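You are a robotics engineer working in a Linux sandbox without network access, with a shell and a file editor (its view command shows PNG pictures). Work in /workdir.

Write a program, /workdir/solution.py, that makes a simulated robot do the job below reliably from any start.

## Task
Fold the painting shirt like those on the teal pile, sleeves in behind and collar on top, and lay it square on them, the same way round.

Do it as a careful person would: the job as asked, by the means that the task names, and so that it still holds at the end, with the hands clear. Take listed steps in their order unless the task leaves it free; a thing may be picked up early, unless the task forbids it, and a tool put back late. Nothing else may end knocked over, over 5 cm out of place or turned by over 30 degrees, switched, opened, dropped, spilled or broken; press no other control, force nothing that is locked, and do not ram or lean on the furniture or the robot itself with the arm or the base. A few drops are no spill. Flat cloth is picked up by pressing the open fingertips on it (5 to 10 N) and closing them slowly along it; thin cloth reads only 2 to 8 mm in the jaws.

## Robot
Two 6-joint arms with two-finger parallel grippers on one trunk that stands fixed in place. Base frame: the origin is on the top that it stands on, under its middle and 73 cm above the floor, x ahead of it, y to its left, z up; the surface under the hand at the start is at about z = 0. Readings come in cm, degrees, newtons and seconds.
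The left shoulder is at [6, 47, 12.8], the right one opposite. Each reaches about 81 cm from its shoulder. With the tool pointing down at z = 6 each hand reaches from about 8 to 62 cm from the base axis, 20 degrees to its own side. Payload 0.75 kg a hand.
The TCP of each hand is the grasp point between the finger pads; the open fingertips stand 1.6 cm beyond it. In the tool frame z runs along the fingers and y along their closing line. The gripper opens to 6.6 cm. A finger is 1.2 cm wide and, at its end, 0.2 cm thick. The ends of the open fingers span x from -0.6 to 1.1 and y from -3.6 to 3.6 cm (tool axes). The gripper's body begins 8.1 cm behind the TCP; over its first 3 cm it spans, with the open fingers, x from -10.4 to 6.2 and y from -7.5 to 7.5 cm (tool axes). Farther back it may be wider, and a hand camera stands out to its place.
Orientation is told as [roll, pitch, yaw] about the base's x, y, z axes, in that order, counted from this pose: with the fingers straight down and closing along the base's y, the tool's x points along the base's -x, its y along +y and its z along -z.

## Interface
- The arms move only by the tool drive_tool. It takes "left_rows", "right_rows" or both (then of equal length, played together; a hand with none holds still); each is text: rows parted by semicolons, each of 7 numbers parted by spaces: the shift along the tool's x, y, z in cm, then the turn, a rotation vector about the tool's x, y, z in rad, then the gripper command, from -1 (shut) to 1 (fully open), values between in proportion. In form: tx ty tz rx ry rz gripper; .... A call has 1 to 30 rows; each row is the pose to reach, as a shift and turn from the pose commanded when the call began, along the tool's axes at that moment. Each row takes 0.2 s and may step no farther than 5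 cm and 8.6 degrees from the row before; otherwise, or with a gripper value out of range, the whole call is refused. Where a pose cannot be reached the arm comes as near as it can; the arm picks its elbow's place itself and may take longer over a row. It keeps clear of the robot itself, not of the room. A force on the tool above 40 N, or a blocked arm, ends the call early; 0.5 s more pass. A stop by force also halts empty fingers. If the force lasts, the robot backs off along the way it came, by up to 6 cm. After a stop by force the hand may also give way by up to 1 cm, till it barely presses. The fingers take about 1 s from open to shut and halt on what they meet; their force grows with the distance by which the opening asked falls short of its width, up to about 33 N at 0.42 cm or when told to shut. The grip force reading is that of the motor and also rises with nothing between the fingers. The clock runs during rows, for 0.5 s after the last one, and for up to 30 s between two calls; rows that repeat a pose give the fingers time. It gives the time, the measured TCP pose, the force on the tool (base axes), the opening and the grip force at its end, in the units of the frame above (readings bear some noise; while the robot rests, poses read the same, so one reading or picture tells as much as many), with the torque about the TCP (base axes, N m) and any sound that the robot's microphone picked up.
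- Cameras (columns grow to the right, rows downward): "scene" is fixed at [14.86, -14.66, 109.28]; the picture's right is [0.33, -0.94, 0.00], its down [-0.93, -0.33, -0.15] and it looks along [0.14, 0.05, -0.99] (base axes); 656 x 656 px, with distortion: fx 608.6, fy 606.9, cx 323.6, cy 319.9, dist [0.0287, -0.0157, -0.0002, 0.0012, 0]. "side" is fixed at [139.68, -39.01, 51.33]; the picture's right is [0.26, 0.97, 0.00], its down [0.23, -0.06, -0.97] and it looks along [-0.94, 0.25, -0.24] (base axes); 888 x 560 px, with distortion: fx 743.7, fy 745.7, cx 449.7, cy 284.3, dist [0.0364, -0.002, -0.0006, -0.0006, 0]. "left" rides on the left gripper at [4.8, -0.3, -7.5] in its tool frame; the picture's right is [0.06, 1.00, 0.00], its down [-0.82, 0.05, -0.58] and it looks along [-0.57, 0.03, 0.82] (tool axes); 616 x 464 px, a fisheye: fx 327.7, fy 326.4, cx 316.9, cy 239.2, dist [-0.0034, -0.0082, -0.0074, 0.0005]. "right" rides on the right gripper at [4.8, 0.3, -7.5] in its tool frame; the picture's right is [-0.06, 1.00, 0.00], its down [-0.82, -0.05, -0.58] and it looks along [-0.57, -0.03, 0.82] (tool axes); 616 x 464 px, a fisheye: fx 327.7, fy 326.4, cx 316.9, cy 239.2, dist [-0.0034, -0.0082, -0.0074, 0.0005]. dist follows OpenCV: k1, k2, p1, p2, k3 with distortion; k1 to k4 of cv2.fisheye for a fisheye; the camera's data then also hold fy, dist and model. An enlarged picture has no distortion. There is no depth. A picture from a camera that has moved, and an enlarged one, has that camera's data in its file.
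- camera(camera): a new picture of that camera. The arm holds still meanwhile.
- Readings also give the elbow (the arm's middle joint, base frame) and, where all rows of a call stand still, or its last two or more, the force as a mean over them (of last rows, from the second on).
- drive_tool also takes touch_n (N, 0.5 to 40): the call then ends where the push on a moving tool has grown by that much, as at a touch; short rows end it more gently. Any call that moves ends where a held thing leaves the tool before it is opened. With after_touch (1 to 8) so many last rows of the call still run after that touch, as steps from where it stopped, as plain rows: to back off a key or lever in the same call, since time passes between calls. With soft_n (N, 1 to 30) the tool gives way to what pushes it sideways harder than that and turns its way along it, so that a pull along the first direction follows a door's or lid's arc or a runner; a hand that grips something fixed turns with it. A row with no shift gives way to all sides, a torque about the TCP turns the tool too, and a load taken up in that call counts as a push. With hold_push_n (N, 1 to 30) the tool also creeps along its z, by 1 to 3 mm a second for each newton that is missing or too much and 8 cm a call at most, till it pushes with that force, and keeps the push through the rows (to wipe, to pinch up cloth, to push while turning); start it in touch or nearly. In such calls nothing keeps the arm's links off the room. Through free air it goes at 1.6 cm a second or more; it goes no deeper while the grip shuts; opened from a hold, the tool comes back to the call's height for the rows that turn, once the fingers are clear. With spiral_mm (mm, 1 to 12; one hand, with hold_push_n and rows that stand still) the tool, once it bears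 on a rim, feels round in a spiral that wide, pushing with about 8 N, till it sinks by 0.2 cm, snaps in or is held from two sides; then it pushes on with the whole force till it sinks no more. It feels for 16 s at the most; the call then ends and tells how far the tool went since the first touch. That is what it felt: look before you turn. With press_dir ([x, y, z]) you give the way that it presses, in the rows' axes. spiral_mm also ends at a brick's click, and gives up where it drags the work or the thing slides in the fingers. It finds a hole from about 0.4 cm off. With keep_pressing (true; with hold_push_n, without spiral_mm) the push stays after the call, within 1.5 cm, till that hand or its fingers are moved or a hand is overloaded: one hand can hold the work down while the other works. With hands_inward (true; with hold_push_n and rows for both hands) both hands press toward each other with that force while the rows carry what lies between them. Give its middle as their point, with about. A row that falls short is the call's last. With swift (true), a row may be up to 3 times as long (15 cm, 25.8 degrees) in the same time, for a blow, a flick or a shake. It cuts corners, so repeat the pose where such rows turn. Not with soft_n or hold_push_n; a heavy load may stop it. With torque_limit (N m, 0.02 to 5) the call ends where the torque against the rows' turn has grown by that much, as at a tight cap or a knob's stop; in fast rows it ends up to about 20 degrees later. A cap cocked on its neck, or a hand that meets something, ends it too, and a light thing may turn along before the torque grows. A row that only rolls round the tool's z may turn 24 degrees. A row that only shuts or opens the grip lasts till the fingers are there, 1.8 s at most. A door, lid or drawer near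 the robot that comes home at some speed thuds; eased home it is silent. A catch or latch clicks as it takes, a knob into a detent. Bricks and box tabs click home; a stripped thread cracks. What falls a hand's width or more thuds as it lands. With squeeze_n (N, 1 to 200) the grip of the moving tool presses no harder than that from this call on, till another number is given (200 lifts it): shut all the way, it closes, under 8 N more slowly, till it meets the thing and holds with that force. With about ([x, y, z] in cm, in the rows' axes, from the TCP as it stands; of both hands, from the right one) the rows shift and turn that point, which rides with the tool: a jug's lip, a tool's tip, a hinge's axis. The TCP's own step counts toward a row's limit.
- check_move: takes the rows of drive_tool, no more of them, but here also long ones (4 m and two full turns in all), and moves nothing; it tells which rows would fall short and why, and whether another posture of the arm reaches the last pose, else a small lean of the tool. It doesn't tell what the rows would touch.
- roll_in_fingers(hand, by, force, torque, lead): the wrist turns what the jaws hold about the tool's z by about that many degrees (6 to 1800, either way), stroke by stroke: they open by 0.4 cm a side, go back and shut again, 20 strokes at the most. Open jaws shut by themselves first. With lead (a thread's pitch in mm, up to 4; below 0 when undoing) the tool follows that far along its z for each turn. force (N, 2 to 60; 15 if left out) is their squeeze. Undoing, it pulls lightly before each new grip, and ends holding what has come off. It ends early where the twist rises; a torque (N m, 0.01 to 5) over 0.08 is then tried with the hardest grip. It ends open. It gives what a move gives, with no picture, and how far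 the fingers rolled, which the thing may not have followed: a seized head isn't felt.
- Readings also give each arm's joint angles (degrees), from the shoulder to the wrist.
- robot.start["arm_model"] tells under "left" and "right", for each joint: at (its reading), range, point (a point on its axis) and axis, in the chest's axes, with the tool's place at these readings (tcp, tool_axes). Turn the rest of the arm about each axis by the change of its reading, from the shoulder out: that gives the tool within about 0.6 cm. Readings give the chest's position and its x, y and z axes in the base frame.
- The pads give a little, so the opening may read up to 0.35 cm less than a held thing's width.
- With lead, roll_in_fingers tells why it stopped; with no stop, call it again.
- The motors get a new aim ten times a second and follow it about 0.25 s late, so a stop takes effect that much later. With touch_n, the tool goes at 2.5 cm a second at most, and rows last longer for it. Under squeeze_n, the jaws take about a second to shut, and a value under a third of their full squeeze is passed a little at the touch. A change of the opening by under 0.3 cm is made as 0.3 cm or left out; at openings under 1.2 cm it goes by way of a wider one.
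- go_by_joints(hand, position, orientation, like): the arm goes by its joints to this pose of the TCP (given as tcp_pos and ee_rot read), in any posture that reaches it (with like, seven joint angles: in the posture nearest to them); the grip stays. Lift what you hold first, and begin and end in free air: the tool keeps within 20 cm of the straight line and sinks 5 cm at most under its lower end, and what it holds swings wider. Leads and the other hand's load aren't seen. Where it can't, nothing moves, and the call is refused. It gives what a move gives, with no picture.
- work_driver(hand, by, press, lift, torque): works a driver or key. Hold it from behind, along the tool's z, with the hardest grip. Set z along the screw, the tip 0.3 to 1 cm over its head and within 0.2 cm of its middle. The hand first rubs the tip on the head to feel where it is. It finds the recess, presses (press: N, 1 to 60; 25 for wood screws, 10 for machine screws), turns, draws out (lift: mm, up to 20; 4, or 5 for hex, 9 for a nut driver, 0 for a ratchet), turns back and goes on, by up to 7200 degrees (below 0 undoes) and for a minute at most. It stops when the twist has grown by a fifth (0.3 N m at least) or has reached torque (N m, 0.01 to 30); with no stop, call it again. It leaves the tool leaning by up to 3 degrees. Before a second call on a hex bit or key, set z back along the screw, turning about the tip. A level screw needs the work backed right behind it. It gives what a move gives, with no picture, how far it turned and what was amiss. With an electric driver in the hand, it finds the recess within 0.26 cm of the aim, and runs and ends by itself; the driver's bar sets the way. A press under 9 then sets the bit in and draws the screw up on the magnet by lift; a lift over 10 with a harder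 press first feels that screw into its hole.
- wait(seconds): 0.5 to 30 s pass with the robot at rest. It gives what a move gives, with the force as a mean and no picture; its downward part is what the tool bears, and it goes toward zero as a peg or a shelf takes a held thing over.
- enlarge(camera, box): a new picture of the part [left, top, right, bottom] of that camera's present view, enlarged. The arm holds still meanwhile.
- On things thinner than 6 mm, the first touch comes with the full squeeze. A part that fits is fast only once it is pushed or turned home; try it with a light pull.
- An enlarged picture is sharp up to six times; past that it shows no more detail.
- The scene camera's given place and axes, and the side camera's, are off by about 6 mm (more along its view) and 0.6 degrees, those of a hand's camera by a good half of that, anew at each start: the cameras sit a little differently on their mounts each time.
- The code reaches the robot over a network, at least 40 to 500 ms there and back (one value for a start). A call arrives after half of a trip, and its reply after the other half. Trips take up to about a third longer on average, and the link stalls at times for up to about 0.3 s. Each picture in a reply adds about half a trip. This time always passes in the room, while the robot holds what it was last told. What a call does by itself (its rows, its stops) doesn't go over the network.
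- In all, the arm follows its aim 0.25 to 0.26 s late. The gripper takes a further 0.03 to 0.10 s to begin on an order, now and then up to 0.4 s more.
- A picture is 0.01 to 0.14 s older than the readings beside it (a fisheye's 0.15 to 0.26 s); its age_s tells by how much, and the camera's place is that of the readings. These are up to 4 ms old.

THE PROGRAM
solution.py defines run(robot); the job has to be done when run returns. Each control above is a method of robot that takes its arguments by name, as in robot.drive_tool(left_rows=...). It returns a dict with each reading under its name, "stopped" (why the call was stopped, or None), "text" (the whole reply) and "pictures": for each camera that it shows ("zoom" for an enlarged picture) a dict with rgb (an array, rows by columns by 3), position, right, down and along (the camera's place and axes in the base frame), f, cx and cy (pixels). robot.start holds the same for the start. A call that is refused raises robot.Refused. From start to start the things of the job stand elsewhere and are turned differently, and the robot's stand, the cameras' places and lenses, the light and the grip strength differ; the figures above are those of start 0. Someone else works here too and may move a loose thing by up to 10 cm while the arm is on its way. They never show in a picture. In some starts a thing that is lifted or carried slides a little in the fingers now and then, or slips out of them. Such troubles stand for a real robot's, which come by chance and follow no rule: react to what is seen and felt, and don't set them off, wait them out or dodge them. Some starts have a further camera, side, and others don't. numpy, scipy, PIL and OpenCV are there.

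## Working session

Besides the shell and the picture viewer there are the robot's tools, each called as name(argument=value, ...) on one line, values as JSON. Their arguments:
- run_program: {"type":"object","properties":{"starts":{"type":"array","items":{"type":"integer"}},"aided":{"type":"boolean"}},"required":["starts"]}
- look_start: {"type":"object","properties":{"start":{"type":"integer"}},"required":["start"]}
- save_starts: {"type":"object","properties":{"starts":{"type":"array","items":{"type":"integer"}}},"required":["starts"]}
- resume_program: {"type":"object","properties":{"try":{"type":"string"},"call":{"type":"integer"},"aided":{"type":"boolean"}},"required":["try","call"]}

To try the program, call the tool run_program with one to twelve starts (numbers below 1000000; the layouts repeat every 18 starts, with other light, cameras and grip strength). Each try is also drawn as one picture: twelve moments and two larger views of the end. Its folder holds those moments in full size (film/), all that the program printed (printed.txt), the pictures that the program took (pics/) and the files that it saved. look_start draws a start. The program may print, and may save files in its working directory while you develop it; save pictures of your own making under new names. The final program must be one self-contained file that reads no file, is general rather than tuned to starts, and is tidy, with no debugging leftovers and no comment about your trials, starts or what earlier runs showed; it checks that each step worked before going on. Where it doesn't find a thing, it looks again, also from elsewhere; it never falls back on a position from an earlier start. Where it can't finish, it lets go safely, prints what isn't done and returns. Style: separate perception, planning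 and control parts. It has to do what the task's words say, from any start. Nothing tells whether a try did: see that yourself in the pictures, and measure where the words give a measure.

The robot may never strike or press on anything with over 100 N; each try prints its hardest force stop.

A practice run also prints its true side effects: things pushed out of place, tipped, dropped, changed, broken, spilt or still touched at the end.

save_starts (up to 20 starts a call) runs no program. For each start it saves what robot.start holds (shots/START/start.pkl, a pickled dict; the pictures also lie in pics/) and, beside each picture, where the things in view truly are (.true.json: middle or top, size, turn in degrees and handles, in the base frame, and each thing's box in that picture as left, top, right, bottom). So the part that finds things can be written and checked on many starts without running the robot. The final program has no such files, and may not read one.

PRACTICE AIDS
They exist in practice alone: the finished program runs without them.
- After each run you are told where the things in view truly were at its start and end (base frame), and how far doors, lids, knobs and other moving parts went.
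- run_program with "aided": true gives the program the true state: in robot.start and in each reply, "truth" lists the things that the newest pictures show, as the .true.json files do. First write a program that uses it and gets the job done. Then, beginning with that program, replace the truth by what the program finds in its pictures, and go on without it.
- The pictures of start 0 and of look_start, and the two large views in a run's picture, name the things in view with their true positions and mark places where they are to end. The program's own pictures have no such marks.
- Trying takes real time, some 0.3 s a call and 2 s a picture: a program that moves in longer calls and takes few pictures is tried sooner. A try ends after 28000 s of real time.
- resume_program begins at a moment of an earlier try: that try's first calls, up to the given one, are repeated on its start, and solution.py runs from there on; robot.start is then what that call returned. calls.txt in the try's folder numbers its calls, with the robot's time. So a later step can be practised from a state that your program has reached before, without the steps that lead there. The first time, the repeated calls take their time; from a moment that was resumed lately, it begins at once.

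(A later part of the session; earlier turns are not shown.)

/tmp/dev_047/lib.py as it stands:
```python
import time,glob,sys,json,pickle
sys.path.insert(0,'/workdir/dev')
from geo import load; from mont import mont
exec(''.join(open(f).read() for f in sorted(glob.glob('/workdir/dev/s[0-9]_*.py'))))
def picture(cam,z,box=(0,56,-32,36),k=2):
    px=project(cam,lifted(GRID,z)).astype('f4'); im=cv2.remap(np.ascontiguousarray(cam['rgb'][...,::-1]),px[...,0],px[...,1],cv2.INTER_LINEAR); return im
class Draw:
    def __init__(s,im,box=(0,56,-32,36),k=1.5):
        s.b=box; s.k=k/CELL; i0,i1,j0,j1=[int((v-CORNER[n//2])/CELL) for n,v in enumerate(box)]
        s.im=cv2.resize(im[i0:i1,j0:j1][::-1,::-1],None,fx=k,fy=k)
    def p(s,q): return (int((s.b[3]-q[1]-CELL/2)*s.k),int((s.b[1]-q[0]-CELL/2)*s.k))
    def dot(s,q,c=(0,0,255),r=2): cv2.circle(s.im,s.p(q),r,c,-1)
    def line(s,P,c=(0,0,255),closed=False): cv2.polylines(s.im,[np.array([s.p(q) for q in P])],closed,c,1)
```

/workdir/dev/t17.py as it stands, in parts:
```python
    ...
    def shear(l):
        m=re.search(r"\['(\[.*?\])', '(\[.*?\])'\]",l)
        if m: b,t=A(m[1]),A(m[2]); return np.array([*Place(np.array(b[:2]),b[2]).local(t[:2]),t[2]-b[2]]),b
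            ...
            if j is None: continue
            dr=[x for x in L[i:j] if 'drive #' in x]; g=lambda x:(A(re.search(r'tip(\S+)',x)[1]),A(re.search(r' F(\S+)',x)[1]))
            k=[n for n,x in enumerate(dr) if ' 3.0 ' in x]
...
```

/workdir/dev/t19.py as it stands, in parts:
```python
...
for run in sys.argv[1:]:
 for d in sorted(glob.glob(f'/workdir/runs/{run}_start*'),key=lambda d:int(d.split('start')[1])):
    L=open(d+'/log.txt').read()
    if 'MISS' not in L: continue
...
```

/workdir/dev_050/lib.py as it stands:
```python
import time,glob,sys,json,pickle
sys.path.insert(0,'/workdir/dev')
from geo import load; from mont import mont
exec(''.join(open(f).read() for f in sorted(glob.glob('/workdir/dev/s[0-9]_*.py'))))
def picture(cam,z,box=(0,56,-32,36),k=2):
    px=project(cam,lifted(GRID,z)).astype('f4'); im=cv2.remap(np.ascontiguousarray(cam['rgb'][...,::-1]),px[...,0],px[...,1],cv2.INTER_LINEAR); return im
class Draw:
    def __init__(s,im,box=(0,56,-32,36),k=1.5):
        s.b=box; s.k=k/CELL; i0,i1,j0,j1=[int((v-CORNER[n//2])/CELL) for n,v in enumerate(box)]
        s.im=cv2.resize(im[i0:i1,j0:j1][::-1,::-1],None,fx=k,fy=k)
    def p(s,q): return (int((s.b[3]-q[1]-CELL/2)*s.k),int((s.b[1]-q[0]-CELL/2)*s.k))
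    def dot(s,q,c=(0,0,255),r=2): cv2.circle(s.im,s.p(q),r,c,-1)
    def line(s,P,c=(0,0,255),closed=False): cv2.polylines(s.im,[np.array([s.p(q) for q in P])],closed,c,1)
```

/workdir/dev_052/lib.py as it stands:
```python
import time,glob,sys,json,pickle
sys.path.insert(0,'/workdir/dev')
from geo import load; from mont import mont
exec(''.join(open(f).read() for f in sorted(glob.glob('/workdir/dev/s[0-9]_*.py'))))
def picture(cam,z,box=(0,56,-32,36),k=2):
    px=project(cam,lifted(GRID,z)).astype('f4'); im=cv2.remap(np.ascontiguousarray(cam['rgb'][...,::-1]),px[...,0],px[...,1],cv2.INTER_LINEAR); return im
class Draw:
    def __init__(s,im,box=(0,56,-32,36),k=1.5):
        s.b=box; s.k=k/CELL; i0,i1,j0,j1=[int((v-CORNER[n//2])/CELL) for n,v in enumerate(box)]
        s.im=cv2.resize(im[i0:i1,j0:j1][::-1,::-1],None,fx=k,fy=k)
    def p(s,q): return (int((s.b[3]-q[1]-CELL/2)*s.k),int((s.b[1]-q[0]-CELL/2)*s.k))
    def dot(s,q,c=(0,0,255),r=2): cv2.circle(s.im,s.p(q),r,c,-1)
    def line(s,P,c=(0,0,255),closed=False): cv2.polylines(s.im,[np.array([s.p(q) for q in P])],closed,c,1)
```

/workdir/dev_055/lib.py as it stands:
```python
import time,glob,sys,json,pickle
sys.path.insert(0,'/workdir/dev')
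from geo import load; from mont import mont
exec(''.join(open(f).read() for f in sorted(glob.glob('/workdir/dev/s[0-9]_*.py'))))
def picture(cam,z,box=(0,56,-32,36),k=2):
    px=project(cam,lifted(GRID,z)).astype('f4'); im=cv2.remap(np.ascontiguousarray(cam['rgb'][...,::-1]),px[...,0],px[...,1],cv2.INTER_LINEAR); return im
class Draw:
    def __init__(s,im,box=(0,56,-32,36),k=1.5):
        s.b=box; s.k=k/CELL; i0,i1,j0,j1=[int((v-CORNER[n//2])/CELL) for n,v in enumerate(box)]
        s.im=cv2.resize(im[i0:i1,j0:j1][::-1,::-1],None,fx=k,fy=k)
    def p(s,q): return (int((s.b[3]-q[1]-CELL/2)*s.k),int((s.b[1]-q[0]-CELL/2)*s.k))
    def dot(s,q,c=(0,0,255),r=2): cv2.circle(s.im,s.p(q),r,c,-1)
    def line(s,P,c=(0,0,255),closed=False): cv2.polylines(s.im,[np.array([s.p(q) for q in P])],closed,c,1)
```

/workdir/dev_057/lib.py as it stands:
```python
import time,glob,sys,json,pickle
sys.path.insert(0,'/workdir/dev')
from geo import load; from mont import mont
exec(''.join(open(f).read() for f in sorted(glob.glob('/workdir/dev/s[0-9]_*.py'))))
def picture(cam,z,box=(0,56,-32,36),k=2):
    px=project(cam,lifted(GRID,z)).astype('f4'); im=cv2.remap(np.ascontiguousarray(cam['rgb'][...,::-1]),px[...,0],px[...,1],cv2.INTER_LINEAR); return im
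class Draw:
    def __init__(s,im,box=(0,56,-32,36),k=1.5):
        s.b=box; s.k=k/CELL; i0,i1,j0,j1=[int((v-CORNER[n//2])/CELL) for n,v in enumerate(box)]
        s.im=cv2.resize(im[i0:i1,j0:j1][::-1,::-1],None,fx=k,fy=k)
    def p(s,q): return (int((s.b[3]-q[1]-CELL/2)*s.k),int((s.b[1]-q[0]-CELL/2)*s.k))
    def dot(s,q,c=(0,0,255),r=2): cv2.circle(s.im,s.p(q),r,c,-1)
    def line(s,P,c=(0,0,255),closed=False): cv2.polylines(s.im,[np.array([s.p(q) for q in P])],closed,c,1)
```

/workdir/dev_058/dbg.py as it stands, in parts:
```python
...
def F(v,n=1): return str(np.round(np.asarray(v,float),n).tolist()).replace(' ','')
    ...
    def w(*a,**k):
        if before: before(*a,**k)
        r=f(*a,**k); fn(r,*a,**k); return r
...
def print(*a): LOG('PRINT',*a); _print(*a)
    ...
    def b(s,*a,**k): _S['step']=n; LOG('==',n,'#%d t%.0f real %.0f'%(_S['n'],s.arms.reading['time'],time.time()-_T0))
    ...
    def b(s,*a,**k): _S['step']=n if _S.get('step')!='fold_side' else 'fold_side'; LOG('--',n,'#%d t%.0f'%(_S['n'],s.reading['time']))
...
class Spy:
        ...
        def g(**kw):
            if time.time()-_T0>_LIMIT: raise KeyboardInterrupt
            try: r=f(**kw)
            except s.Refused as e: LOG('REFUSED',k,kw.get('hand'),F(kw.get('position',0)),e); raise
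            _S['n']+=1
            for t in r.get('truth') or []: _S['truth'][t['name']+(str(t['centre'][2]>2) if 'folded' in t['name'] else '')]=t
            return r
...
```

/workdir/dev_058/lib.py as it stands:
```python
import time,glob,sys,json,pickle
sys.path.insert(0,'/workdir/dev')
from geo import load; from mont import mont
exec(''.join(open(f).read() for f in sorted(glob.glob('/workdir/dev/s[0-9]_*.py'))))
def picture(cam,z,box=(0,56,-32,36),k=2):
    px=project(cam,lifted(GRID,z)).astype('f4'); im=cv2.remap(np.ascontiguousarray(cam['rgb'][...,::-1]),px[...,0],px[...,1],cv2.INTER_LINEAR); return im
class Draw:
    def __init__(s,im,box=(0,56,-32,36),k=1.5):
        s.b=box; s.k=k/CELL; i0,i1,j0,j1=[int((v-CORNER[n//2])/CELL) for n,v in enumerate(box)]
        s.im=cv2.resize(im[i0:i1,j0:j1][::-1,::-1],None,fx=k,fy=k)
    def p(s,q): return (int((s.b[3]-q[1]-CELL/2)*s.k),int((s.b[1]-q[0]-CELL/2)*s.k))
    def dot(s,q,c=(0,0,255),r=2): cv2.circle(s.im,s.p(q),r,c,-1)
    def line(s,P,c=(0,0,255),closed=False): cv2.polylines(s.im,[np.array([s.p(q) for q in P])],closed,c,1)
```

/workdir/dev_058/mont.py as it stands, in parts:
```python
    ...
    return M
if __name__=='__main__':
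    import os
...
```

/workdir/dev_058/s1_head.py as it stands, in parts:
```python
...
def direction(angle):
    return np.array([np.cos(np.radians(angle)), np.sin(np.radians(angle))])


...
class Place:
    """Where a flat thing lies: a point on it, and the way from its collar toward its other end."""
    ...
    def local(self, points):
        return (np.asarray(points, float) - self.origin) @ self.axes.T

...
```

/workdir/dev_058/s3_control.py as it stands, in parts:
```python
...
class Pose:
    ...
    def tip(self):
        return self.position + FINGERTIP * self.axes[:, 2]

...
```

run_program(starts=[0,1,2,3,4,5,6,7,8,9,10,11], aided=true)

```text
start 0: the program ran to its end; ended at 258 s after 136 calls; force stops 0; side effects: none; picture: runs/059_start0/film.png
truly, at the start (base frame, cm): teal painting shirt middle [31.2, 23.9, 3.2], its own corners (two of the hem, then the upper outer ends) [[23.6, 21.7, 0.1], [30.5, 24.1, 0.1], [38.2, 15.3, 0.1], [24.2, 30.2, 0.1]], the middle of its top edge [39.9, 23.5, 0.5], 20% lying open; folded teal shirt middle [34.0, 47.7, 3.1], turned 104.0 degrees; folded teal shirt middle [33.0, 46.5, 1.0], turned 101.0 degrees
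truly, at the end (base frame, cm): teal painting shirt middle [21.7, -16.0, 1.3], its own corners (two of the hem, then the upper outer ends) [[11.6, -21.3, 0.2], [20.6, -29.5, 0.1], [37.2, -6.9, 0.4], [11.6, -3.2, 0.1]], the middle of its top edge [31.2, -5.3, 1.4], 44% lying open; folded teal shirt middle [35.0, 46.7, 3.1], turned 105.0 degrees; folded teal shirt middle [34.0, 46.2, 1.0], turned 106.0 degrees

start 1: the program ran to its end; ended at 238 s after 147 calls; force stops 1, the hardest at 42 N; side effects: none; picture: runs/059_start1/film.png
truly, at the start (base frame, cm): teal painting shirt middle [30.0, 26.1, 3.2], its own corners (two of the hem, then the upper outer ends) [[22.1, 25.6, 0.1], [29.3, 26.5, 0.1], [35.0, 16.3, 0.1], [24.4, 33.8, 0.1]], the middle of its top edge [38.4, 23.9, 0.5], 20% lying open; folded teal shirt middle [30.8, 48.1, 3.1], turned 82.0 degrees; folded teal shirt middle [29.8, 48.5, 1.0], turned 79.0 degrees
truly, at the end (base frame, cm): teal painting shirt middle [23.9, -12.8, 1.5], its own corners (two of the hem, then the upper outer ends) [[13.7, 2.9, 0.2], [19.4, -6.4, 0.1], [19.9, -32.4, 2.6], [38.3, -6.0, 0.3]], the middle of its top edge [33.7, -15.8, 0.2], 38% lying open; folded teal shirt middle [32.9, 47.1, 3.1], turned 83.0 degrees; folded teal shirt middle [32.0, 47.5, 1.0], turned 79.0 degrees
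Pushing anew: stopped in row 27 (left hand): the force on the tool passed its limit at 42 N (the readings are from after the stop); the commanded pose is now the measured one

start 2: the program ran to its end; ended at 286 s after 169 calls; force stops 1, the hardest at 40 N; side effects: none; picture: runs/059_start2/film.png
truly, at the start (base frame, cm): teal painting shirt middle [16.0, 6.2, 3.2], its own corners (two of the hem, then the upper outer ends) [[8.3, 4.5, 0.1], [15.3, 6.4, 0.1], [22.5, -2.8, 0.1], [9.4, 12.9, 0.1]], the middle of its top edge [24.7, 5.3, 0.5], 20% lying open; folded teal shirt middle [31.0, 43.1, 3.1], turned 78.0 degrees; folded teal shirt middle [30.0, 43.3, 1.0], turned 75.0 degrees
truly, at the end (base frame, cm): teal painting shirt middle [23.5, -15.7, 1.5], its own corners (two of the hem, then the upper outer ends) [[13.6, -4.1, 0.2], [20.4, -10.9, 0.2], [23.3, -34.2, 2.3], [23.7, 6.3, 0.3]], the middle of its top edge [35.2, -16.7, 0.2], 43% lying open; folded teal shirt middle [31.6, 42.1, 3.1], turned 82.0 degrees; folded teal shirt middle [30.1, 42.2, 1.0], turned 85.0 degrees
Pushing anew: stopped in row 13 (left hand): the force on the tool passed its limit at 40 N (the readings are from after the stop); the commanded pose is now the measured one

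start 3: the program ran to its end; ended at 378 s after 224 calls; force stops 0; side effects: none; picture: runs/059_start3/film.png
truly, at the start (base frame, cm): teal painting shirt middle [25.5, 18.0, 3.2], its own corners (two of the hem, then the upper outer ends) [[17.6, 19.1, 0.1], [24.9, 18.4, 0.1], [28.4, 7.3, 0.1], [21.6, 26.6, 0.1]], the middle of its top edge [33.2, 14.1, 0.5], 21% lying open; folded teal shirt middle [39.3, 34.9, 3.1], turned 84.0 degrees; folded teal shirt middle [38.3, 35.2, 1.0], turned 81.0 degrees
truly, at the end (base frame, cm): teal painting shirt middle [22.7, -13.4, 1.5], its own corners (two of the hem, then the upper outer ends) [[18.2, 1.7, 0.2], [21.7, -7.3, 0.2], [15.8, -33.8, 0.9], [29.1, -0.6, 0.1]], the middle of its top edge [32.8, -19.0, 0.2], 39% lying open; folded teal shirt middle [39.1, 33.5, 3.1], turned 88.0 degrees; folded teal shirt middle [37.5, 33.6, 1.0], turned 87.0 degrees

start 4: the program ran to its end; ended at 248 s after 158 calls; force stops 0; side effects: none; picture: runs/059_start4/film.png
truly, at the start (base frame, cm): teal painting shirt middle [21.5, 17.4, 3.2], its own corners (two of the hem, then the upper outer ends) [[13.6, 17.7, 0.1], [20.9, 17.8, 0.1], [25.4, 7.1, 0.1], [16.8, 25.6, 0.1]], the middle of its top edge [29.6, 14.3, 0.5], 20% lying open; folded teal shirt middle [31.0, 38.4, 3.1], turned 88.0 degrees; folded teal shirt middle [30.0, 38.3, 1.0], turned 85.0 degrees
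truly, at the end (base frame, cm): teal painting shirt middle [24.1, -15.1, 1.6], its own corners (two of the hem, then the upper outer ends) [[20.0, 1.6, 0.2], [22.4, -7.9, 0.2], [16.2, -32.2, 1.1], [36.8, -8.9, 1.5]], the middle of its top edge [32.9, -20.9, 1.1], 37% lying open; folded teal shirt middle [31.2, 37.2, 3.1], turned 80.0 degrees; folded teal shirt middle [30.8, 38.0, 1.0], turned 80.0 degrees

start 5: the program ran to its end; ended at 315 s after 169 calls; force stops 0; side effects: none; picture: runs/059_start5/film.png
truly, at the start (base frame, cm): teal painting shirt middle [32.0, 9.0, 3.2], its own corners (two of the hem, then the upper outer ends) [[24.1, 8.9, 0.1], [31.4, 9.4, 0.1], [36.6, -1.0, 0.1], [26.8, 16.9, 0.1]], the middle of its top edge [40.3, 6.4, 0.5], 20% lying open; folded teal shirt middle [28.5, 34.7, 3.1], turned 80.0 degrees; folded teal shirt middle [27.5, 35.0, 1.0], turned 77.0 degrees
truly, at the end (base frame, cm): teal painting shirt middle [25.4, 4.5, 1.4], its own corners (two of the hem, then the upper outer ends) [[13.8, 13.3, 0.2], [19.4, 6.4, 0.1], [32.1, -17.1, 1.4], [27.1, 24.9, 1.5]], the middle of its top edge [36.3, 6.8, 0.2], 43% lying open; folded teal shirt middle [28.2, 34.9, 3.1], turned 67.0 degrees; folded teal shirt middle [28.0, 34.3, 1.0], turned 66.0 degrees; scented lotus leaflet middle [9.3, 84.8, 8.3], turned 90.0 degrees

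start 6: the program ran to its end; ended at 294 s after 158 calls; force stops 1, the hardest at 40 N; side effects: none; picture: runs/059_start6/film.png
truly, at the start (base frame, cm): teal painting shirt middle [27.3, 27.1, 3.2], its own corners (two of the hem, then the upper outer ends) [[19.9, 29.9, 0.1], [26.9, 27.7, 0.1], [27.9, 16.1, 0.1], [25.4, 36.4, 0.1]], the middle of its top edge [34.1, 21.7, 0.5], 20% lying open; folded teal shirt middle [41.0, 52.1, 3.1], turned 99.0 degrees; folded teal shirt middle [39.9, 51.0, 1.0], turned 96.0 degrees
truly, at the end (base frame, cm): teal painting shirt middle [20.4, -12.6, 1.5], its own corners (two of the hem, then the upper outer ends) [[14.9, 2.5, 0.2], [18.8, -6.5, 0.2], [16.9, -33.3, 2.5], [27.7, 1.1, 0.4]], the middle of its top edge [30.3, -17.6, 0.2], 40% lying open; folded teal shirt middle [42.3, 54.8, 3.1], turned 105.0 degrees; folded teal shirt middle [41.2, 51.2, 1.0], turned 95.0 degrees
Pushing anew: stopped in row 24 (left hand): the force on the tool passed its limit at 40 N (the readings are from after the stop); the commanded pose is now the measured one
Pushing anew: the fingertips have come down on something

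start 7: the program ran to its end; ended at 309 s after 185 calls; force stops 0; side effects: none; picture: runs/059_start7/film.png
truly, at the start (base frame, cm): teal painting shirt middle [34.7, 10.2, 3.2], its own corners (two of the hem, then the upper outer ends) [[27.2, 13.0, 0.1], [34.2, 10.8, 0.1], [35.2, -0.8, 0.1], [32.8, 19.5, 0.1]], the middle of its top edge [41.4, 4.7, 0.5], 20% lying open; folded teal shirt middle [32.5, 35.8, 3.1], turned 82.0 degrees; folded teal shirt middle [31.5, 36.2, 1.0], turned 79.0 degrees
truly, at the end (base frame, cm): teal painting shirt middle [25.9, -15.7, 1.6], its own corners (two of the hem, then the upper outer ends) [[22.6, 1.2, 0.2], [23.8, -9.9, 0.1], [16.8, -32.8, 0.3], [41.7, -9.6, 0.1]], the middle of its top edge [33.6, -21.4, 1.7], 37% lying open; folded teal shirt middle [32.8, 34.5, 3.1], turned 86.0 degrees; folded teal shirt middle [32.1, 34.9, 1.0], turned 87.0 degrees

start 8: the program ran to its end; ended at 333 s after 202 calls; force stops 0; side effects: none; picture: runs/059_start8/film.png
truly, at the start (base frame, cm): teal painting shirt middle [22.6, 19.9, 3.2], its own corners (two of the hem, then the upper outer ends) [[14.7, 19.4, 0.1], [21.9, 20.3, 0.1], [27.7, 10.2, 0.1], [17.0, 27.5, 0.1]], the middle of its top edge [31.0, 17.8, 0.5], 20% lying open; folded teal shirt middle [38.3, 40.7, 3.1], turned 94.0 degrees; folded teal shirt middle [37.1, 40.1, 1.0], turned 91.0 degrees
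truly, at the end (base frame, cm): teal painting shirt middle [24.9, -14.8, 1.4], its own corners (two of the hem, then the upper outer ends) [[20.4, 0.9, 0.2], [21.4, -7.6, 0.2], [14.7, -30.6, 0.8], [37.3, -7.9, 0.6]], the middle of its top edge [31.3, -22.8, 1.9], 39% lying open; folded teal shirt middle [40.4, 39.5, 3.1], turned 93.0 degrees; folded teal shirt middle [39.4, 39.5, 1.0], turned 93.0 degrees

start 9: the program ran to its end; ended at 304 s after 170 calls; force stops 0; side effects: none; picture: runs/059_start9/film.png
truly, at the start (base frame, cm): teal painting shirt middle [27.6, 25.2, 3.2], its own corners (two of the hem, then the upper outer ends) [[19.8, 23.6, 0.1], [26.8, 25.4, 0.1], [33.9, 16.1, 0.1], [21.0, 32.0, 0.1]], the middle of its top edge [36.2, 24.1, 0.5], 20% lying open; folded teal shirt middle [38.9, 50.9, 3.1], turned 66.0 degrees; folded teal shirt middle [38.0, 50.5, 1.0], turned 63.0 degrees
truly, at the end (base frame, cm): teal painting shirt middle [22.6, -15.0, 1.4], its own corners (two of the hem, then the upper outer ends) [[13.5, -25.0, 0.2], [21.5, -28.7, 0.1], [36.0, -7.9, 0.1], [13.3, -1.4, 0.1]], the middle of its top edge [30.8, -4.4, 0.2], 41% lying open; folded teal shirt middle [39.2, 48.5, 3.1], turned 66.0 degrees; folded teal shirt middle [38.9, 48.7, 1.0], turned 66.0 degrees

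start 10: the program ran to its end; ended at 294 s after 169 calls; force stops 1, the hardest at 40 N; side effects: none; picture: runs/059_start10/film.png
truly, at the start (base frame, cm): teal painting shirt middle [19.6, 10.9, 3.2], its own corners (two of the hem, then the upper outer ends) [[12.2, 13.8, 0.1], [19.1, 11.5, 0.1], [19.9, -0.1, 0.1], [17.8, 20.2, 0.1]], the middle of its top edge [26.2, 5.4, 0.5], 21% lying open; folded teal shirt middle [32.5, 46.0, 3.1], turned 92.0 degrees; folded teal shirt middle [31.5, 45.6, 1.0], turned 89.0 degrees
truly, at the end (base frame, cm): teal painting shirt middle [20.9, -12.5, 1.5], its own corners (two of the hem, then the upper outer ends) [[12.4, 0.8, 0.2], [18.8, -6.4, 0.1], [21.8, -35.5, 1.2], [24.6, 9.2, 0.2]], the middle of its top edge [32.1, -15.0, 0.2], 43% lying open; folded teal shirt middle [32.7, 44.8, 3.1], turned 100.0 degrees; folded teal shirt middle [31.7, 44.0, 1.0], turned 99.0 degrees
Pushing anew: stopped in row 25 (left hand): the force on the tool passed its limit at 40 N (the readings are from after the stop); the commanded pose is now the measured one

start 11: the program ran to its end; ended at 295 s after 166 calls; force stops 14, the hardest at 60 N; side effects: none; picture: runs/059_start11/film.png
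truly, at the start (base frame, cm): teal painting shirt middle [23.2, 17.7, 3.2], its own corners (two of the hem, then the upper outer ends) [[15.4, 19.3, 0.1], [22.7, 18.2, 0.1], [25.5, 6.9, 0.1], [19.8, 26.6, 0.1]], the middle of its top edge [30.8, 13.4, 0.5], 20% lying open; folded teal shirt middle [32.1, 39.4, 3.1], turned 110.0 degrees; folded teal shirt middle [31.2, 38.5, 1.0], turned 107.0 degrees
truly, at the end (base frame, cm): teal painting shirt middle [21.9, -12.7, 1.4], its own corners (two of the hem, then the upper outer ends) [[16.8, 2.3, 0.2], [20.5, -6.8, 0.2], [17.6, -32.9, 2.5], [30.8, 7.3, 0.2]], the middle of its top edge [32.0, -18.5, 0.2], 43% lying open; folded teal shirt middle [33.2, 37.2, 3.1], turned 111.0 degrees; folded teal shirt middle [32.3, 36.8, 1.0], turned 112.0 degrees
Pushing anew: stopped in row 5 (left hand): the arm was blocked (forearm on something outside); the commanded pose is now the measured one
Pushing anew: stopped in row 5 (left hand): the arm was blocked (forearm on something outside); the commanded pose is now the measured one
Pushing anew: stopped in row 4 (left hand): the arm was blocked (hand on something outside); the commanded pose is now the measured one
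Pushing anew: stopped in row 3 (left hand): the force on the tool passed its limit at 47 N (the readings are from after the stop); the commanded pose is now the measured one
Pushing anew: stopped in row 3 (left hand): the force on the tool passed its limit at 48 N (the readings are from after the stop); the commanded pose is now the measured one
Pushing anew: stopped in row 2 (left hand): the force on the tool passed its limit at 51 N (the readings are from after the stop); the commanded pose is now the measured one
Pushing anew: stopped in row 2 (left hand): the force on the tool passed its limit at 53 N (the readings are from after the stop); the commanded pose is now the measured one
Pushing anew: stopped in row 2 (left hand): the force on the tool passed its limit at 49 N (the readings are from after the stop); the commanded pose is now the measured one
Pushing anew: stopped in row 2 (left hand): the force on the tool passed its limit at 52 N (the readings are from after the stop); the commanded pose is now the measured one
Pushing anew: stopped in row 3 (left hand): the force on the tool passed its limit at 48 N (the readings are from after the stop); the commanded pose is now the measured one
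```

```bash
cd /workdir/dev; cat > t20.py <<'E'
from lib import *
import re,ast
A=ast.literal_eval; rows=[]
for run in sys.argv[1:]:
 for d in sorted(glob.glob(f'/workdir/runs/{run}_start*'),key=lambda d:int(d.split('start')[1])):
    L=open(d+'/log.txt').read().splitlines()
    def shear(l):
        m=re.search(r"\['(\[.*?\])', '(\[.*?\])'\]",l)
        if m: b,t=A(m[1]),A(m[2]); return np.array([*Place(np.array(b[:2]),b[2]).local(t[:2]),t[2]-b[2]])
    last=None
    for i,l in enumerate(L):
        if l.startswith('stack') and shear(l) is not None: last=shear(l)
        if l.startswith('pushes') and 'None' not in l:
            j=next((j for j in range(i+1,len(L)) if L[j].startswith('stack')),None)
            if j is None: continue
            seg=L[i:j]; dr=[x for x in seg if 'drive #' in x]; g=lambda x:(A(re.search(r'tip(\S+)',x)[1]),A(re.search(r' F(\S+)',x)[1]))
            k=[n for n,x in enumerate(dr) if ' 3.0 ' in x]; P=[x for x in seg if x.startswith('PARAM')]
            if not k or not P: continue
            k=k[0]; now=shear(L[j]); w=l.split(); way=int(w[2][1:]); u=direction(way); e=next((n for n,x in enumerate(seg) if x.startswith('ATEND')),None)
            end=g(seg[e-1]) if e else g(dr[min(k+3,len(dr)-1)])
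            rows.append(dict(s=int(d.split('start')[1]),hand=w[1][0],lean=int(w[1][1:]),way=way,len=int(w[4][1:]),turn=int(w[5][1:]),tilt=float(P[0].split()[1]),clear=float(P[0].split()[2]),p=[float(v) for v in P[0].split()[3:]],at=np.round(g(dr[k])[0][:2]).astype(int).tolist(),felt=g(dr[k])[0][2],zend=end[0][2],F=np.round(end[1]).astype(int).tolist(),before=round((last[:2]-[1,0])@u,1),after=round((now[:2]-[1,0])@u,1),rot=now[2]-last[2],stop=any('stopped' in x for x in dr)))
pickle.dump(rows,open('push_rows.pkl','wb'))
if __name__=='__main__':
  for r in sorted(rows,key=lambda r:(r['hand'],r['way'],r['clear'],r['tilt'],r['lean'])):
    if r['len']>5 and not(r['s']==11 and r['stop']): print('%2d %s w%-4d c%.2f t%d l%d len%2d turn%3d at%s felt%4.1f dz%+.1f F%s %+.1f->%+.1f %+3.0f'%(r['s'],r['hand'],r['way'],r['clear'],r['tilt'],r['lean'],r['len'],r['turn'],str(r['at']).replace(' ',''),r['felt'],r['zend']-r['felt']-r['clear'],str(r['F']).replace(' ',''),r['before'],r['after'],r['rot']),'STOP'*r['stop'],'*'*int(max(r['after']-max(r['before'],0),0)*2))
E
python3 t20.py 059
```

```text
 0 l w-90  c0.00 t0 l14 len24 turn 37 at[35,40] felt 1.0 dz+0.0 F[-5,8,0] +0.9->+0.9  +0  
 5 l w-90  c0.00 t0 l14 len16 turn 40 at[30,48] felt 1.2 dz+0.0 F[-4,5,1] +0.5->+0.7  -1  
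 3 l w-90  c0.00 t0 l20 len18 turn 50 at[40,34] felt 0.7 dz+0.0 F[-4,7,0] -0.2->+0.4  -1  
 8 l w-90  c0.00 t0 l20 len20 turn-23 at[40,53] felt 0.9 dz+0.0 F[-8,2,0] -0.3->+0.0  -1  
 9 l w-90  c0.00 t0 l20 len20 turn 22 at[30,35] felt 1.0 dz-0.1 F[-4,7,1] -0.5->+0.6  +1  *
 1 l w-90  c0.00 t0 l26 len21 turn 18 at[30,36] felt 1.1 dz+0.0 F[-5,7,0] -0.3->+0.3  -1  
 3 l w-90  c0.00 t0 l26 len19 turn 29 at[37,32] felt 0.9 dz+0.9 F[-5,10,10] +0.8->+1.2  +2  
 2 l w-90  c0.00 t3 l14 len23 turn  2 at[30,36] felt 1.0 dz-0.1 F[-6,7,0] +0.1->+0.9  -2  *
 8 l w-90  c0.00 t3 l14 len19 turn 50 at[38,35] felt 0.8 dz-0.1 F[-4,8,1] +0.0->+0.7  +0  *
 2 l w-90  c0.00 t3 l20 len12 turn  5 at[29,28] felt 1.0 dz-0.1 F[-5,6,1] +0.6->+0.6  +0  
 3 l w-90  c0.00 t3 l26 len12 turn-29 at[42,46] felt 0.7 dz+0.1 F[-9,1,2] -0.2->-0.3  +1  
10 l w-90  c0.00 t3 l26 len13 turn 38 at[39,28] felt 0.7 dz-0.2 F[-5,8,1] +1.8->+1.7  -1  
 1 l w-90  c0.00 t6 l14 len21 turn 19 at[27,37] felt 1.1 dz+0.1 F[-5,7,1] -0.0->+0.8  -1  *
 2 l w-90  c0.00 t6 l14 len41 turn 39 at[32,55] felt 1.0 dz+0.0 F[-6,5,1] -0.1->-0.1  -2  
 3 l w-90  c0.00 t6 l14 len15 turn -9 at[42,47] felt 0.7 dz+0.0 F[-7,3,2] +0.1->+0.8  -2  *
 8 l w-90  c0.00 t6 l14 len16 turn-20 at[38,53] felt 0.9 dz+0.1 F[-6,3,2] -0.6->+0.6  -3  *
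 8 l w-90  c0.00 t6 l14 len22 turn 45 at[37,38] felt 1.0 dz+0.0 F[-5,8,1] +0.6->+0.7  +1  
 9 l w-90  c0.00 t6 l14 len46 turn 53 at[44,60] felt 0.6 dz+0.1 F[-2,2,0] -2.5->+0.2  +1  
10 l w-90  c0.00 t6 l20 len43 turn 21 at[33,57] felt 0.9 dz+0.2 F[-6,7,5] -0.3->+0.1  -1  
10 l w-90  c0.00 t6 l20 len13 turn 20 at[34,27] felt 0.8 dz-0.1 F[-4,8,0] -0.0->+0.7  +0  *
 2 l w-90  c0.15 t0 l14 len41 turn 31 at[32,56] felt 1.1 dz+0.0 F[-5,3,2] -0.5->+0.1  +2  
 7 l w-90  c0.15 t0 l14 len20 turn  9 at[32,34] felt 1.0 dz-0.0 F[-6,8,0] -0.1->+0.6  +0  *
 4 l w-90  c0.15 t0 l20 len20 turn 19 at[28,35] felt 1.4 dz+0.3 F[-5,9,6] -0.3->+0.9  -1  *
 2 l w-90  c0.15 t0 l26 len21 turn 12 at[27,35] felt 1.2 dz+0.5 F[5,-4,5] -0.1->+0.6  +0 STOP *
 7 l w-90  c0.15 t0 l26 len35 turn 25 at[33,48] felt 1.1 dz+0.3 F[-6,4,4] -0.0->-0.1  +0  
 1 l w-90  c0.15 t3 l20 len44 turn 35 at[33,60] felt 0.9 dz-0.1 F[-6,4,2] +0.6->-0.3  +1  
 6 l w-90  c0.15 t3 l20 len28 turn-34 at[41,65] felt 0.6 dz-0.1 F[-6,2,1] -1.0->-0.3  -2  
 6 l w-90  c0.15 t3 l20 len 9 turn  8 at[33,24] felt 0.5 dz+0.2 F[-5,6,1] +0.1->+0.6  +2  *
 8 l w-90  c0.15 t3 l20 len20 turn-23 at[40,52] felt 0.9 dz-0.1 F[-8,2,1] -0.1->+0.0  +2  
 0 l w-90  c0.15 t3 l26 len18 turn-32 at[34,58] felt 0.9 dz+0.1 F[-6,1,1] +0.1->+0.6  +0  *
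 1 l w-90  c0.15 t3 l26 len46 turn 35 at[31,61] felt 0.8 dz+0.2 F[-2,2,7] +0.2->-0.0  -3 STOP 
 0 l w-90  c0.15 t6 l20 len21 turn-25 at[32,60] felt 0.9 dz+0.1 F[-5,1,2] -1.0->+0.9  -3  *
 0 l w-90  c0.15 t6 l20 len26 turn 39 at[36,42] felt 0.9 dz-0.1 F[-4,6,1] +0.6->+0.5  -2  
 5 l w-90  c0.15 t6 l20 len14 turn-17 at[28,25] felt 1.0 dz+0.2 F[-7,8,1] +0.8->+0.5  +1  
11 l w-90  c0.15 t6 l20 len19 turn 14 at[33,32] felt 1.1 dz+0.5 F[-5,9,5] +0.4->+1.6  +0  **
 7 l w-90  c0.15 t6 l26 len33 turn 35 at[33,48] felt 1.1 dz-0.1 F[6,1,1] +0.2->-0.1  -4  
 7 l w-90  c0.15 t6 l26 len23 turn  9 at[29,36] felt 1.1 dz+0.4 F[-5,9,8] -0.1->+0.9  -1  *
 9 l w-90  c0.15 t6 l26 len19 turn 24 at[32,35] felt 1.0 dz+0.0 F[-4,7,2] +0.2->+0.5  +1  
 5 l w-90  c0.30 t0 l14 len18 turn  4 at[26,31] felt 1.2 dz-0.1 F[-5,8,-1] +0.7->+0.8  +0  
 3 l w-90  c0.30 t0 l26 len14 turn-24 at[43,47] felt 0.7 dz+0.1 F[-8,3,2] -0.6->-0.2  -1  
 4 l w-90  c0.30 t0 l26 len35 turn 41 at[30,50] felt 1.4 dz+0.4 F[-6,6,6] +0.8->-0.3  +0  
 6 l w-90  c0.30 t0 l26 len 6 turn -7 at[46,64] felt 0.4 dz+0.2 F[9,4,-3] -10.1->-5.0  -6  
 8 l w-90  c0.30 t0 l26 len19 turn 49 at[38,35] felt 0.9 dz-0.2 F[-5,6,2] +0.0->+0.3  -1  
10 l w-90  c0.30 t0 l26 len12 turn-50 at[33,40] felt 1.0 dz+0.2 F[-10,5,2] +2.3->+1.8  +1  
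10 l w-90  c0.30 t3 l14 len 8 turn-18 at[34,34] felt 0.9 dz-0.0 F[-7,6,0] +0.1->-0.0  +0  
11 l w-90  c0.30 t3 l14 len20 turn-23 at[29,51] felt 1.2 dz+0.1 F[-7,6,4] -0.6->+0.4  -4  
 6 l w-90  c0.30 t3 l20 len24 turn 54 at[40,40] felt 0.9 dz+0.4 F[3,-4,1] -0.3->+0.1  -2 STOP 
 4 l w-90  c0.30 t3 l26 len20 turn 14 at[28,34] felt 1.1 dz-0.2 F[-4,6,0] -0.3->+0.5  -1  *
 9 l w-90  c0.30 t3 l26 len48 turn 50 at[41,62] felt 0.6 dz-0.1 F[7,-1,-4] -0.8->-0.5  -4  
 5 l w-90  c0.30 t6 l14 len24 turn 43 at[28,48] felt 1.3 dz+0.0 F[-4,7,0] +0.1->+0.8  -2  *
10 l w-90  c0.30 t6 l14 len45 turn 22 at[32,58] felt 1.2 dz+0.6 F[2,-3,0] -0.4->+2.3  +0 STOP ****
 3 l w-90  c0.30 t6 l26 len19 turn 51 at[40,35] felt 0.8 dz+0.3 F[-3,9,5] -0.3->+0.3  +1  
 4 l w-90  c0.30 t6 l26 len36 turn 29 at[30,51] felt 1.1 dz+0.1 F[-6,4,1] -0.2->-0.3  -2  
 3 l w90   c0.00 t0 l14 len17 turn  5 at[36,5] felt 0.4 dz+0.3 F[8,-8,0] -0.6->-0.0  +0  
11 l w90   c0.00 t0 l14 len19 turn 19 at[39,7] felt 0.5 dz+0.3 F[8,-7,0] +0.2->+0.0  +0  
 3 l w90   c0.00 t0 l15 len 6 turn 25 at[41,9] felt 0.4 dz+0.0 F[5,-8,0] -0.2->+0.0  +8  
 4 l w90   c0.00 t3 l15 len21 turn-11 at[36,5] felt 0.2 dz+0.1 F[5,-7,-2] +0.4->-0.5  +0  
 8 l w90   c0.00 t3 l26 len21 turn 24 at[38,7] felt 0.4 dz+0.2 F[8,-8,-2] -0.5->-0.1  +0  
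 9 l w90   c0.00 t6 l14 len33 turn-22 at[36,4] felt 0.6 dz+0.0 F[4,-9,0] +0.3->-0.7  +0  
 7 l w90   c0.00 t6 l15 len 8 turn 32 at[41,8] felt 0.6 dz+0.1 F[11,-9,-2] +0.0->-0.2  +1  
 8 l w90   c0.00 t6 l15 len25 turn 26 at[36,4] felt 0.5 dz+0.2 F[8,-7,-2] -0.4->+0.1  +0  
 1 l w90   c0.00 t6 l20 len24 turn -4 at[34,11] felt 0.7 dz+0.1 F[6,-6,-1] +0.8->-0.2  +1  
 5 l w90   c0.00 t6 l20 len14 turn-18 at[34,8] felt 0.7 dz+0.4 F[3,-11,2] +0.2->+0.4  +0  
 7 l w90   c0.00 t6 l20 len 8 turn-25 at[38,14] felt 0.4 dz+0.1 F[5,-7,-1] -0.2->+0.0  +1  
 6 l w90   c0.00 t6 l26 len 9 turn  7 at[46,29] felt 0.4 dz+0.0 F[8,-4,-3] +2.7->+3.5  -1  *
 9 l w90   c0.00 t6 l26 len22 turn -7 at[34,15] felt 0.5 dz-0.1 F[6,-6,-3] -0.7->-0.2  +0  
 2 l w90   c0.15 t0 l14 len23 turn-14 at[36,8] felt 0.1 dz+0.2 F[6,-7,2] +1.6->+0.5  +1  
 2 l w90   c0.15 t0 l26 len 7 turn-24 at[30,23] felt 0.9 dz+0.4 F[5,-9,2] +0.5->+0.0  -3  
 3 l w90   c0.15 t3 l14 len 7 turn -9 at[39,15] felt 0.4 dz+0.1 F[6,-8,-1] +0.0->+0.6  -4  *
 5 l w90   c0.15 t3 l14 len18 turn-29 at[35,5] felt 0.5 dz+0.3 F[4,-9,3] -0.3->-0.5  +1  
 3 l w90   c0.15 t3 l20 len14 turn 18 at[37,8] felt 0.6 dz+0.2 F[8,-8,-1] -0.1->+0.2  -1  
 7 l w90   c0.15 t3 l20 len14 turn -9 at[37,9] felt 0.5 dz+0.0 F[5,-7,-3] +0.3->-0.3  -2  
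 4 l w90   c0.15 t6 l14 len21 turn-11 at[36,5] felt 0.3 dz+0.1 F[4,-7,-1] +0.4->-0.5  +1  
 0 l w90   c0.15 t6 l26 len26 turn 37 at[36,9] felt 0.7 dz+0.1 F[7,-6,-2] -0.8->-0.1  +3  
 1 l w90   c0.30 t0 l14 len16 turn-10 at[35,19] felt 0.5 dz+0.1 F[6,-5,-3] +0.6->-0.6  +0  
 8 l w90   c0.30 t0 l14 len24 turn 31 at[34,4] felt 0.2 dz+0.3 F[9,-6,-2] -0.3->+0.3  +2  
 1 l w90   c0.30 t0 l15 len15 turn 18 at[35,5] felt 0.5 dz+0.0 F[6,-6,-3] -0.0->+0.6  +0  *
10 l w90   c0.30 t0 l15 len25 turn  7 at[38,8] felt 0.2 dz+0.2 F[7,-6,0] +0.5->+0.6  -1  
 6 l w90   c0.30 t0 l26 len 9 turn  6 at[46,31] felt 2.3 dz+9.2 F[0,0,-5] +2.7->+2.7  +1  
10 l w90   c0.30 t3 l15 len27 turn -3 at[38,6] felt 0.1 dz+0.2 F[7,-6,-2] +0.1->+0.3  +0  
 6 l w90   c0.30 t3 l26 len28 turn 34 at[36,13] felt 0.4 dz+1.5 F[7,-8,8] +0.4->+10.1  +7  *******************
 0 l w90   c0.30 t6 l14 len24 turn 40 at[34,11] felt 0.6 dz+0.1 F[8,-4,-2] +0.4->+0.2  -1  
 2 l w90   c0.30 t6 l15 len18 turn  0 at[39,7] felt 0.4 dz-0.0 F[5,-7,-2] +0.3->+0.5  +0  
 9 l w90   c0.30 t6 l26 len10 turn 44 at[36,12] felt 0.4 dz+0.1 F[2,-1,-1] +2.8->+2.8  -1  
 9 l w90   c0.30 t6 l26 len13 turn-27 at[38,23] felt 0.6 dz+0.4 F[4,-8,5] +2.8->+2.5  -1  
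 3 r w90   c0.00 t0 l20 len 8 turn-27 at[46,-7] felt 0.4 dz+0.2 F[7,6,-1] -0.3->+0.5  -1  *
 0 r w90   c0.00 t0 l28 len21 turn-38 at[43,-9] felt 0.0 dz-0.1 F[-8,-16,0] -0.9->-0.8  +0  
10 r w90   c0.00 t3 l20 len20 turn-23 at[47,-10] felt 0.2 dz-0.1 F[-8,-13,1] -1.7->+0.1  -3  
 5 r w90   c0.00 t3 l35 len18 turn  0 at[46,-9] felt 0.4 dz+0.1 F[-4,-5,3] -0.5->-0.4  -1  
 7 r w90   c0.00 t6 l14 len16 turn-20 at[46,-9] felt 0.8 dz+0.3 F[-7,-14,3] -0.9->+0.6  +0  *
 4 r w90   c0.00 t6 l20 len15 turn-18 at[44,-8] felt 0.8 dz-0.1 F[-7,-13,0] -0.5->+0.4  -1  
 4 r w90   c0.00 t6 l20 len15 turn-18 at[44,-8] felt 0.8 dz-0.2 F[-8,-13,0] -0.9->+0.4  -1  
 6 r w90   c0.00 t6 l35 len24 turn-43 at[44,-10] felt 0.7 dz+0.6 F[-6,-16,6] -0.6->+0.4  +0  
 7 r w90   c0.00 t6 l35 len21 turn-13 at[47,-9] felt 1.5 dz+0.4 F[-7,-14,3] -0.6->+0.3  +1  
 8 r w90   c0.15 t3 l20 len20 turn-35 at[45,-9] felt 0.4 dz+0.4 F[-6,-14,2] -0.7->-0.5  +0  
 8 r w90   c0.15 t3 l26 len16 turn-40 at[40,-10] felt 0.4 dz+0.3 F[-5,-12,4] -0.7->-0.3  -2  
 2 r w90   c0.15 t6 l26 len18 turn-11 at[47,-8] felt 1.0 dz+0.0 F[2,2,2] -0.9->+0.3  +0  
10 r w90   c0.15 t6 l26 len16 turn-20 at[45,-10] felt 0.4 dz+0.8 F[-5,-14,7] -0.7->+0.3  +3  
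 3 r w90   c0.15 t6 l28 len24 turn-43 at[46,-10] felt 0.8 dz+0.2 F[-6,-14,2] -1.2->-0.2  -3  
 3 r w90   c0.30 t0 l26 len18 turn-43 at[45,-10] felt 0.5 dz-0.2 F[-5,-13,1] -0.4->-0.6  -2  
 3 r w90   c0.30 t3 l20 len18 turn-54 at[46,-7] felt 0.5 dz+0.1 F[-5,-14,1] -0.4->-0.1  -1  
 8 r w90   c0.30 t3 l20 len15 turn-36 at[42,-9] felt 0.4 dz+0.1 F[-6,-12,1] -0.7->-0.4  -2  
 9 r w90   c0.30 t3 l20 len15 turn-18 at[44,-8] felt 0.5 dz+0.0 F[-8,-14,0] -0.5->+0.3  +0  
 2 r w90   c0.30 t3 l26 len15 turn-18 at[46,-6] felt 0.9 dz+1.5 F[-1,-14,11] -0.6->+1.6  -1  ***
 0 r w90   c0.30 t3 l28 len22 turn-41 at[43,-9] felt 0.1 dz+0.9 F[-6,-18,7] -0.5->+0.4  -1  
 5 r w90   c0.30 t3 l28 len15 turn  0 at[44,-7] felt 0.4 dz-0.1 F[-10,-13,2] -0.8->-0.4  +1  
 1 r w90   c0.30 t6 l14 len15 turn-18 at[43,-9] felt 0.7 dz+0.1 F[-6,-14,0] -0.8->-0.0  +1  
11 r w90   c0.30 t6 l26 len20 turn-35 at[49,-9] felt 0.6 dz+0.0 F[-5,-9,1] -1.6->-0.3  +0  
 1 r w90   c0.30 t6 l28 len21 turn-13 at[44,-8] felt 1.0 dz+0.7 F[-6,-14,5] -0.3->+0.8  +3  *
 9 r w90   c0.30 t6 l35 len27 turn-32 at[42,-9] felt 0.9 dz+1.1 F[-3,-12,4] -0.6->+2.8  +0  *****
```

```bash
cd /workdir; python3 - <<'E'
import cv2,glob,numpy as np,os
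fs=[f for s in (0,3,8) for f in sorted(glob.glob(f'runs/059_start{s}/z*.png'))][:24]
ims=[]
for f in fs:
    im=cv2.resize(cv2.imread(f),(300,300),interpolation=cv2.INTER_AREA); cv2.putText(im,f.split('start')[1][:-4],(3,14),0,0.5,(0,0,255),1); ims.append(im)
while len(ims)%6: ims.append(0*ims[0])
cv2.imwrite('dev/m1.png',np.vstack([np.hstack(ims[i:i+6]) for i in range(0,len(ims),6)]))
E
```

```text
(no output)
```

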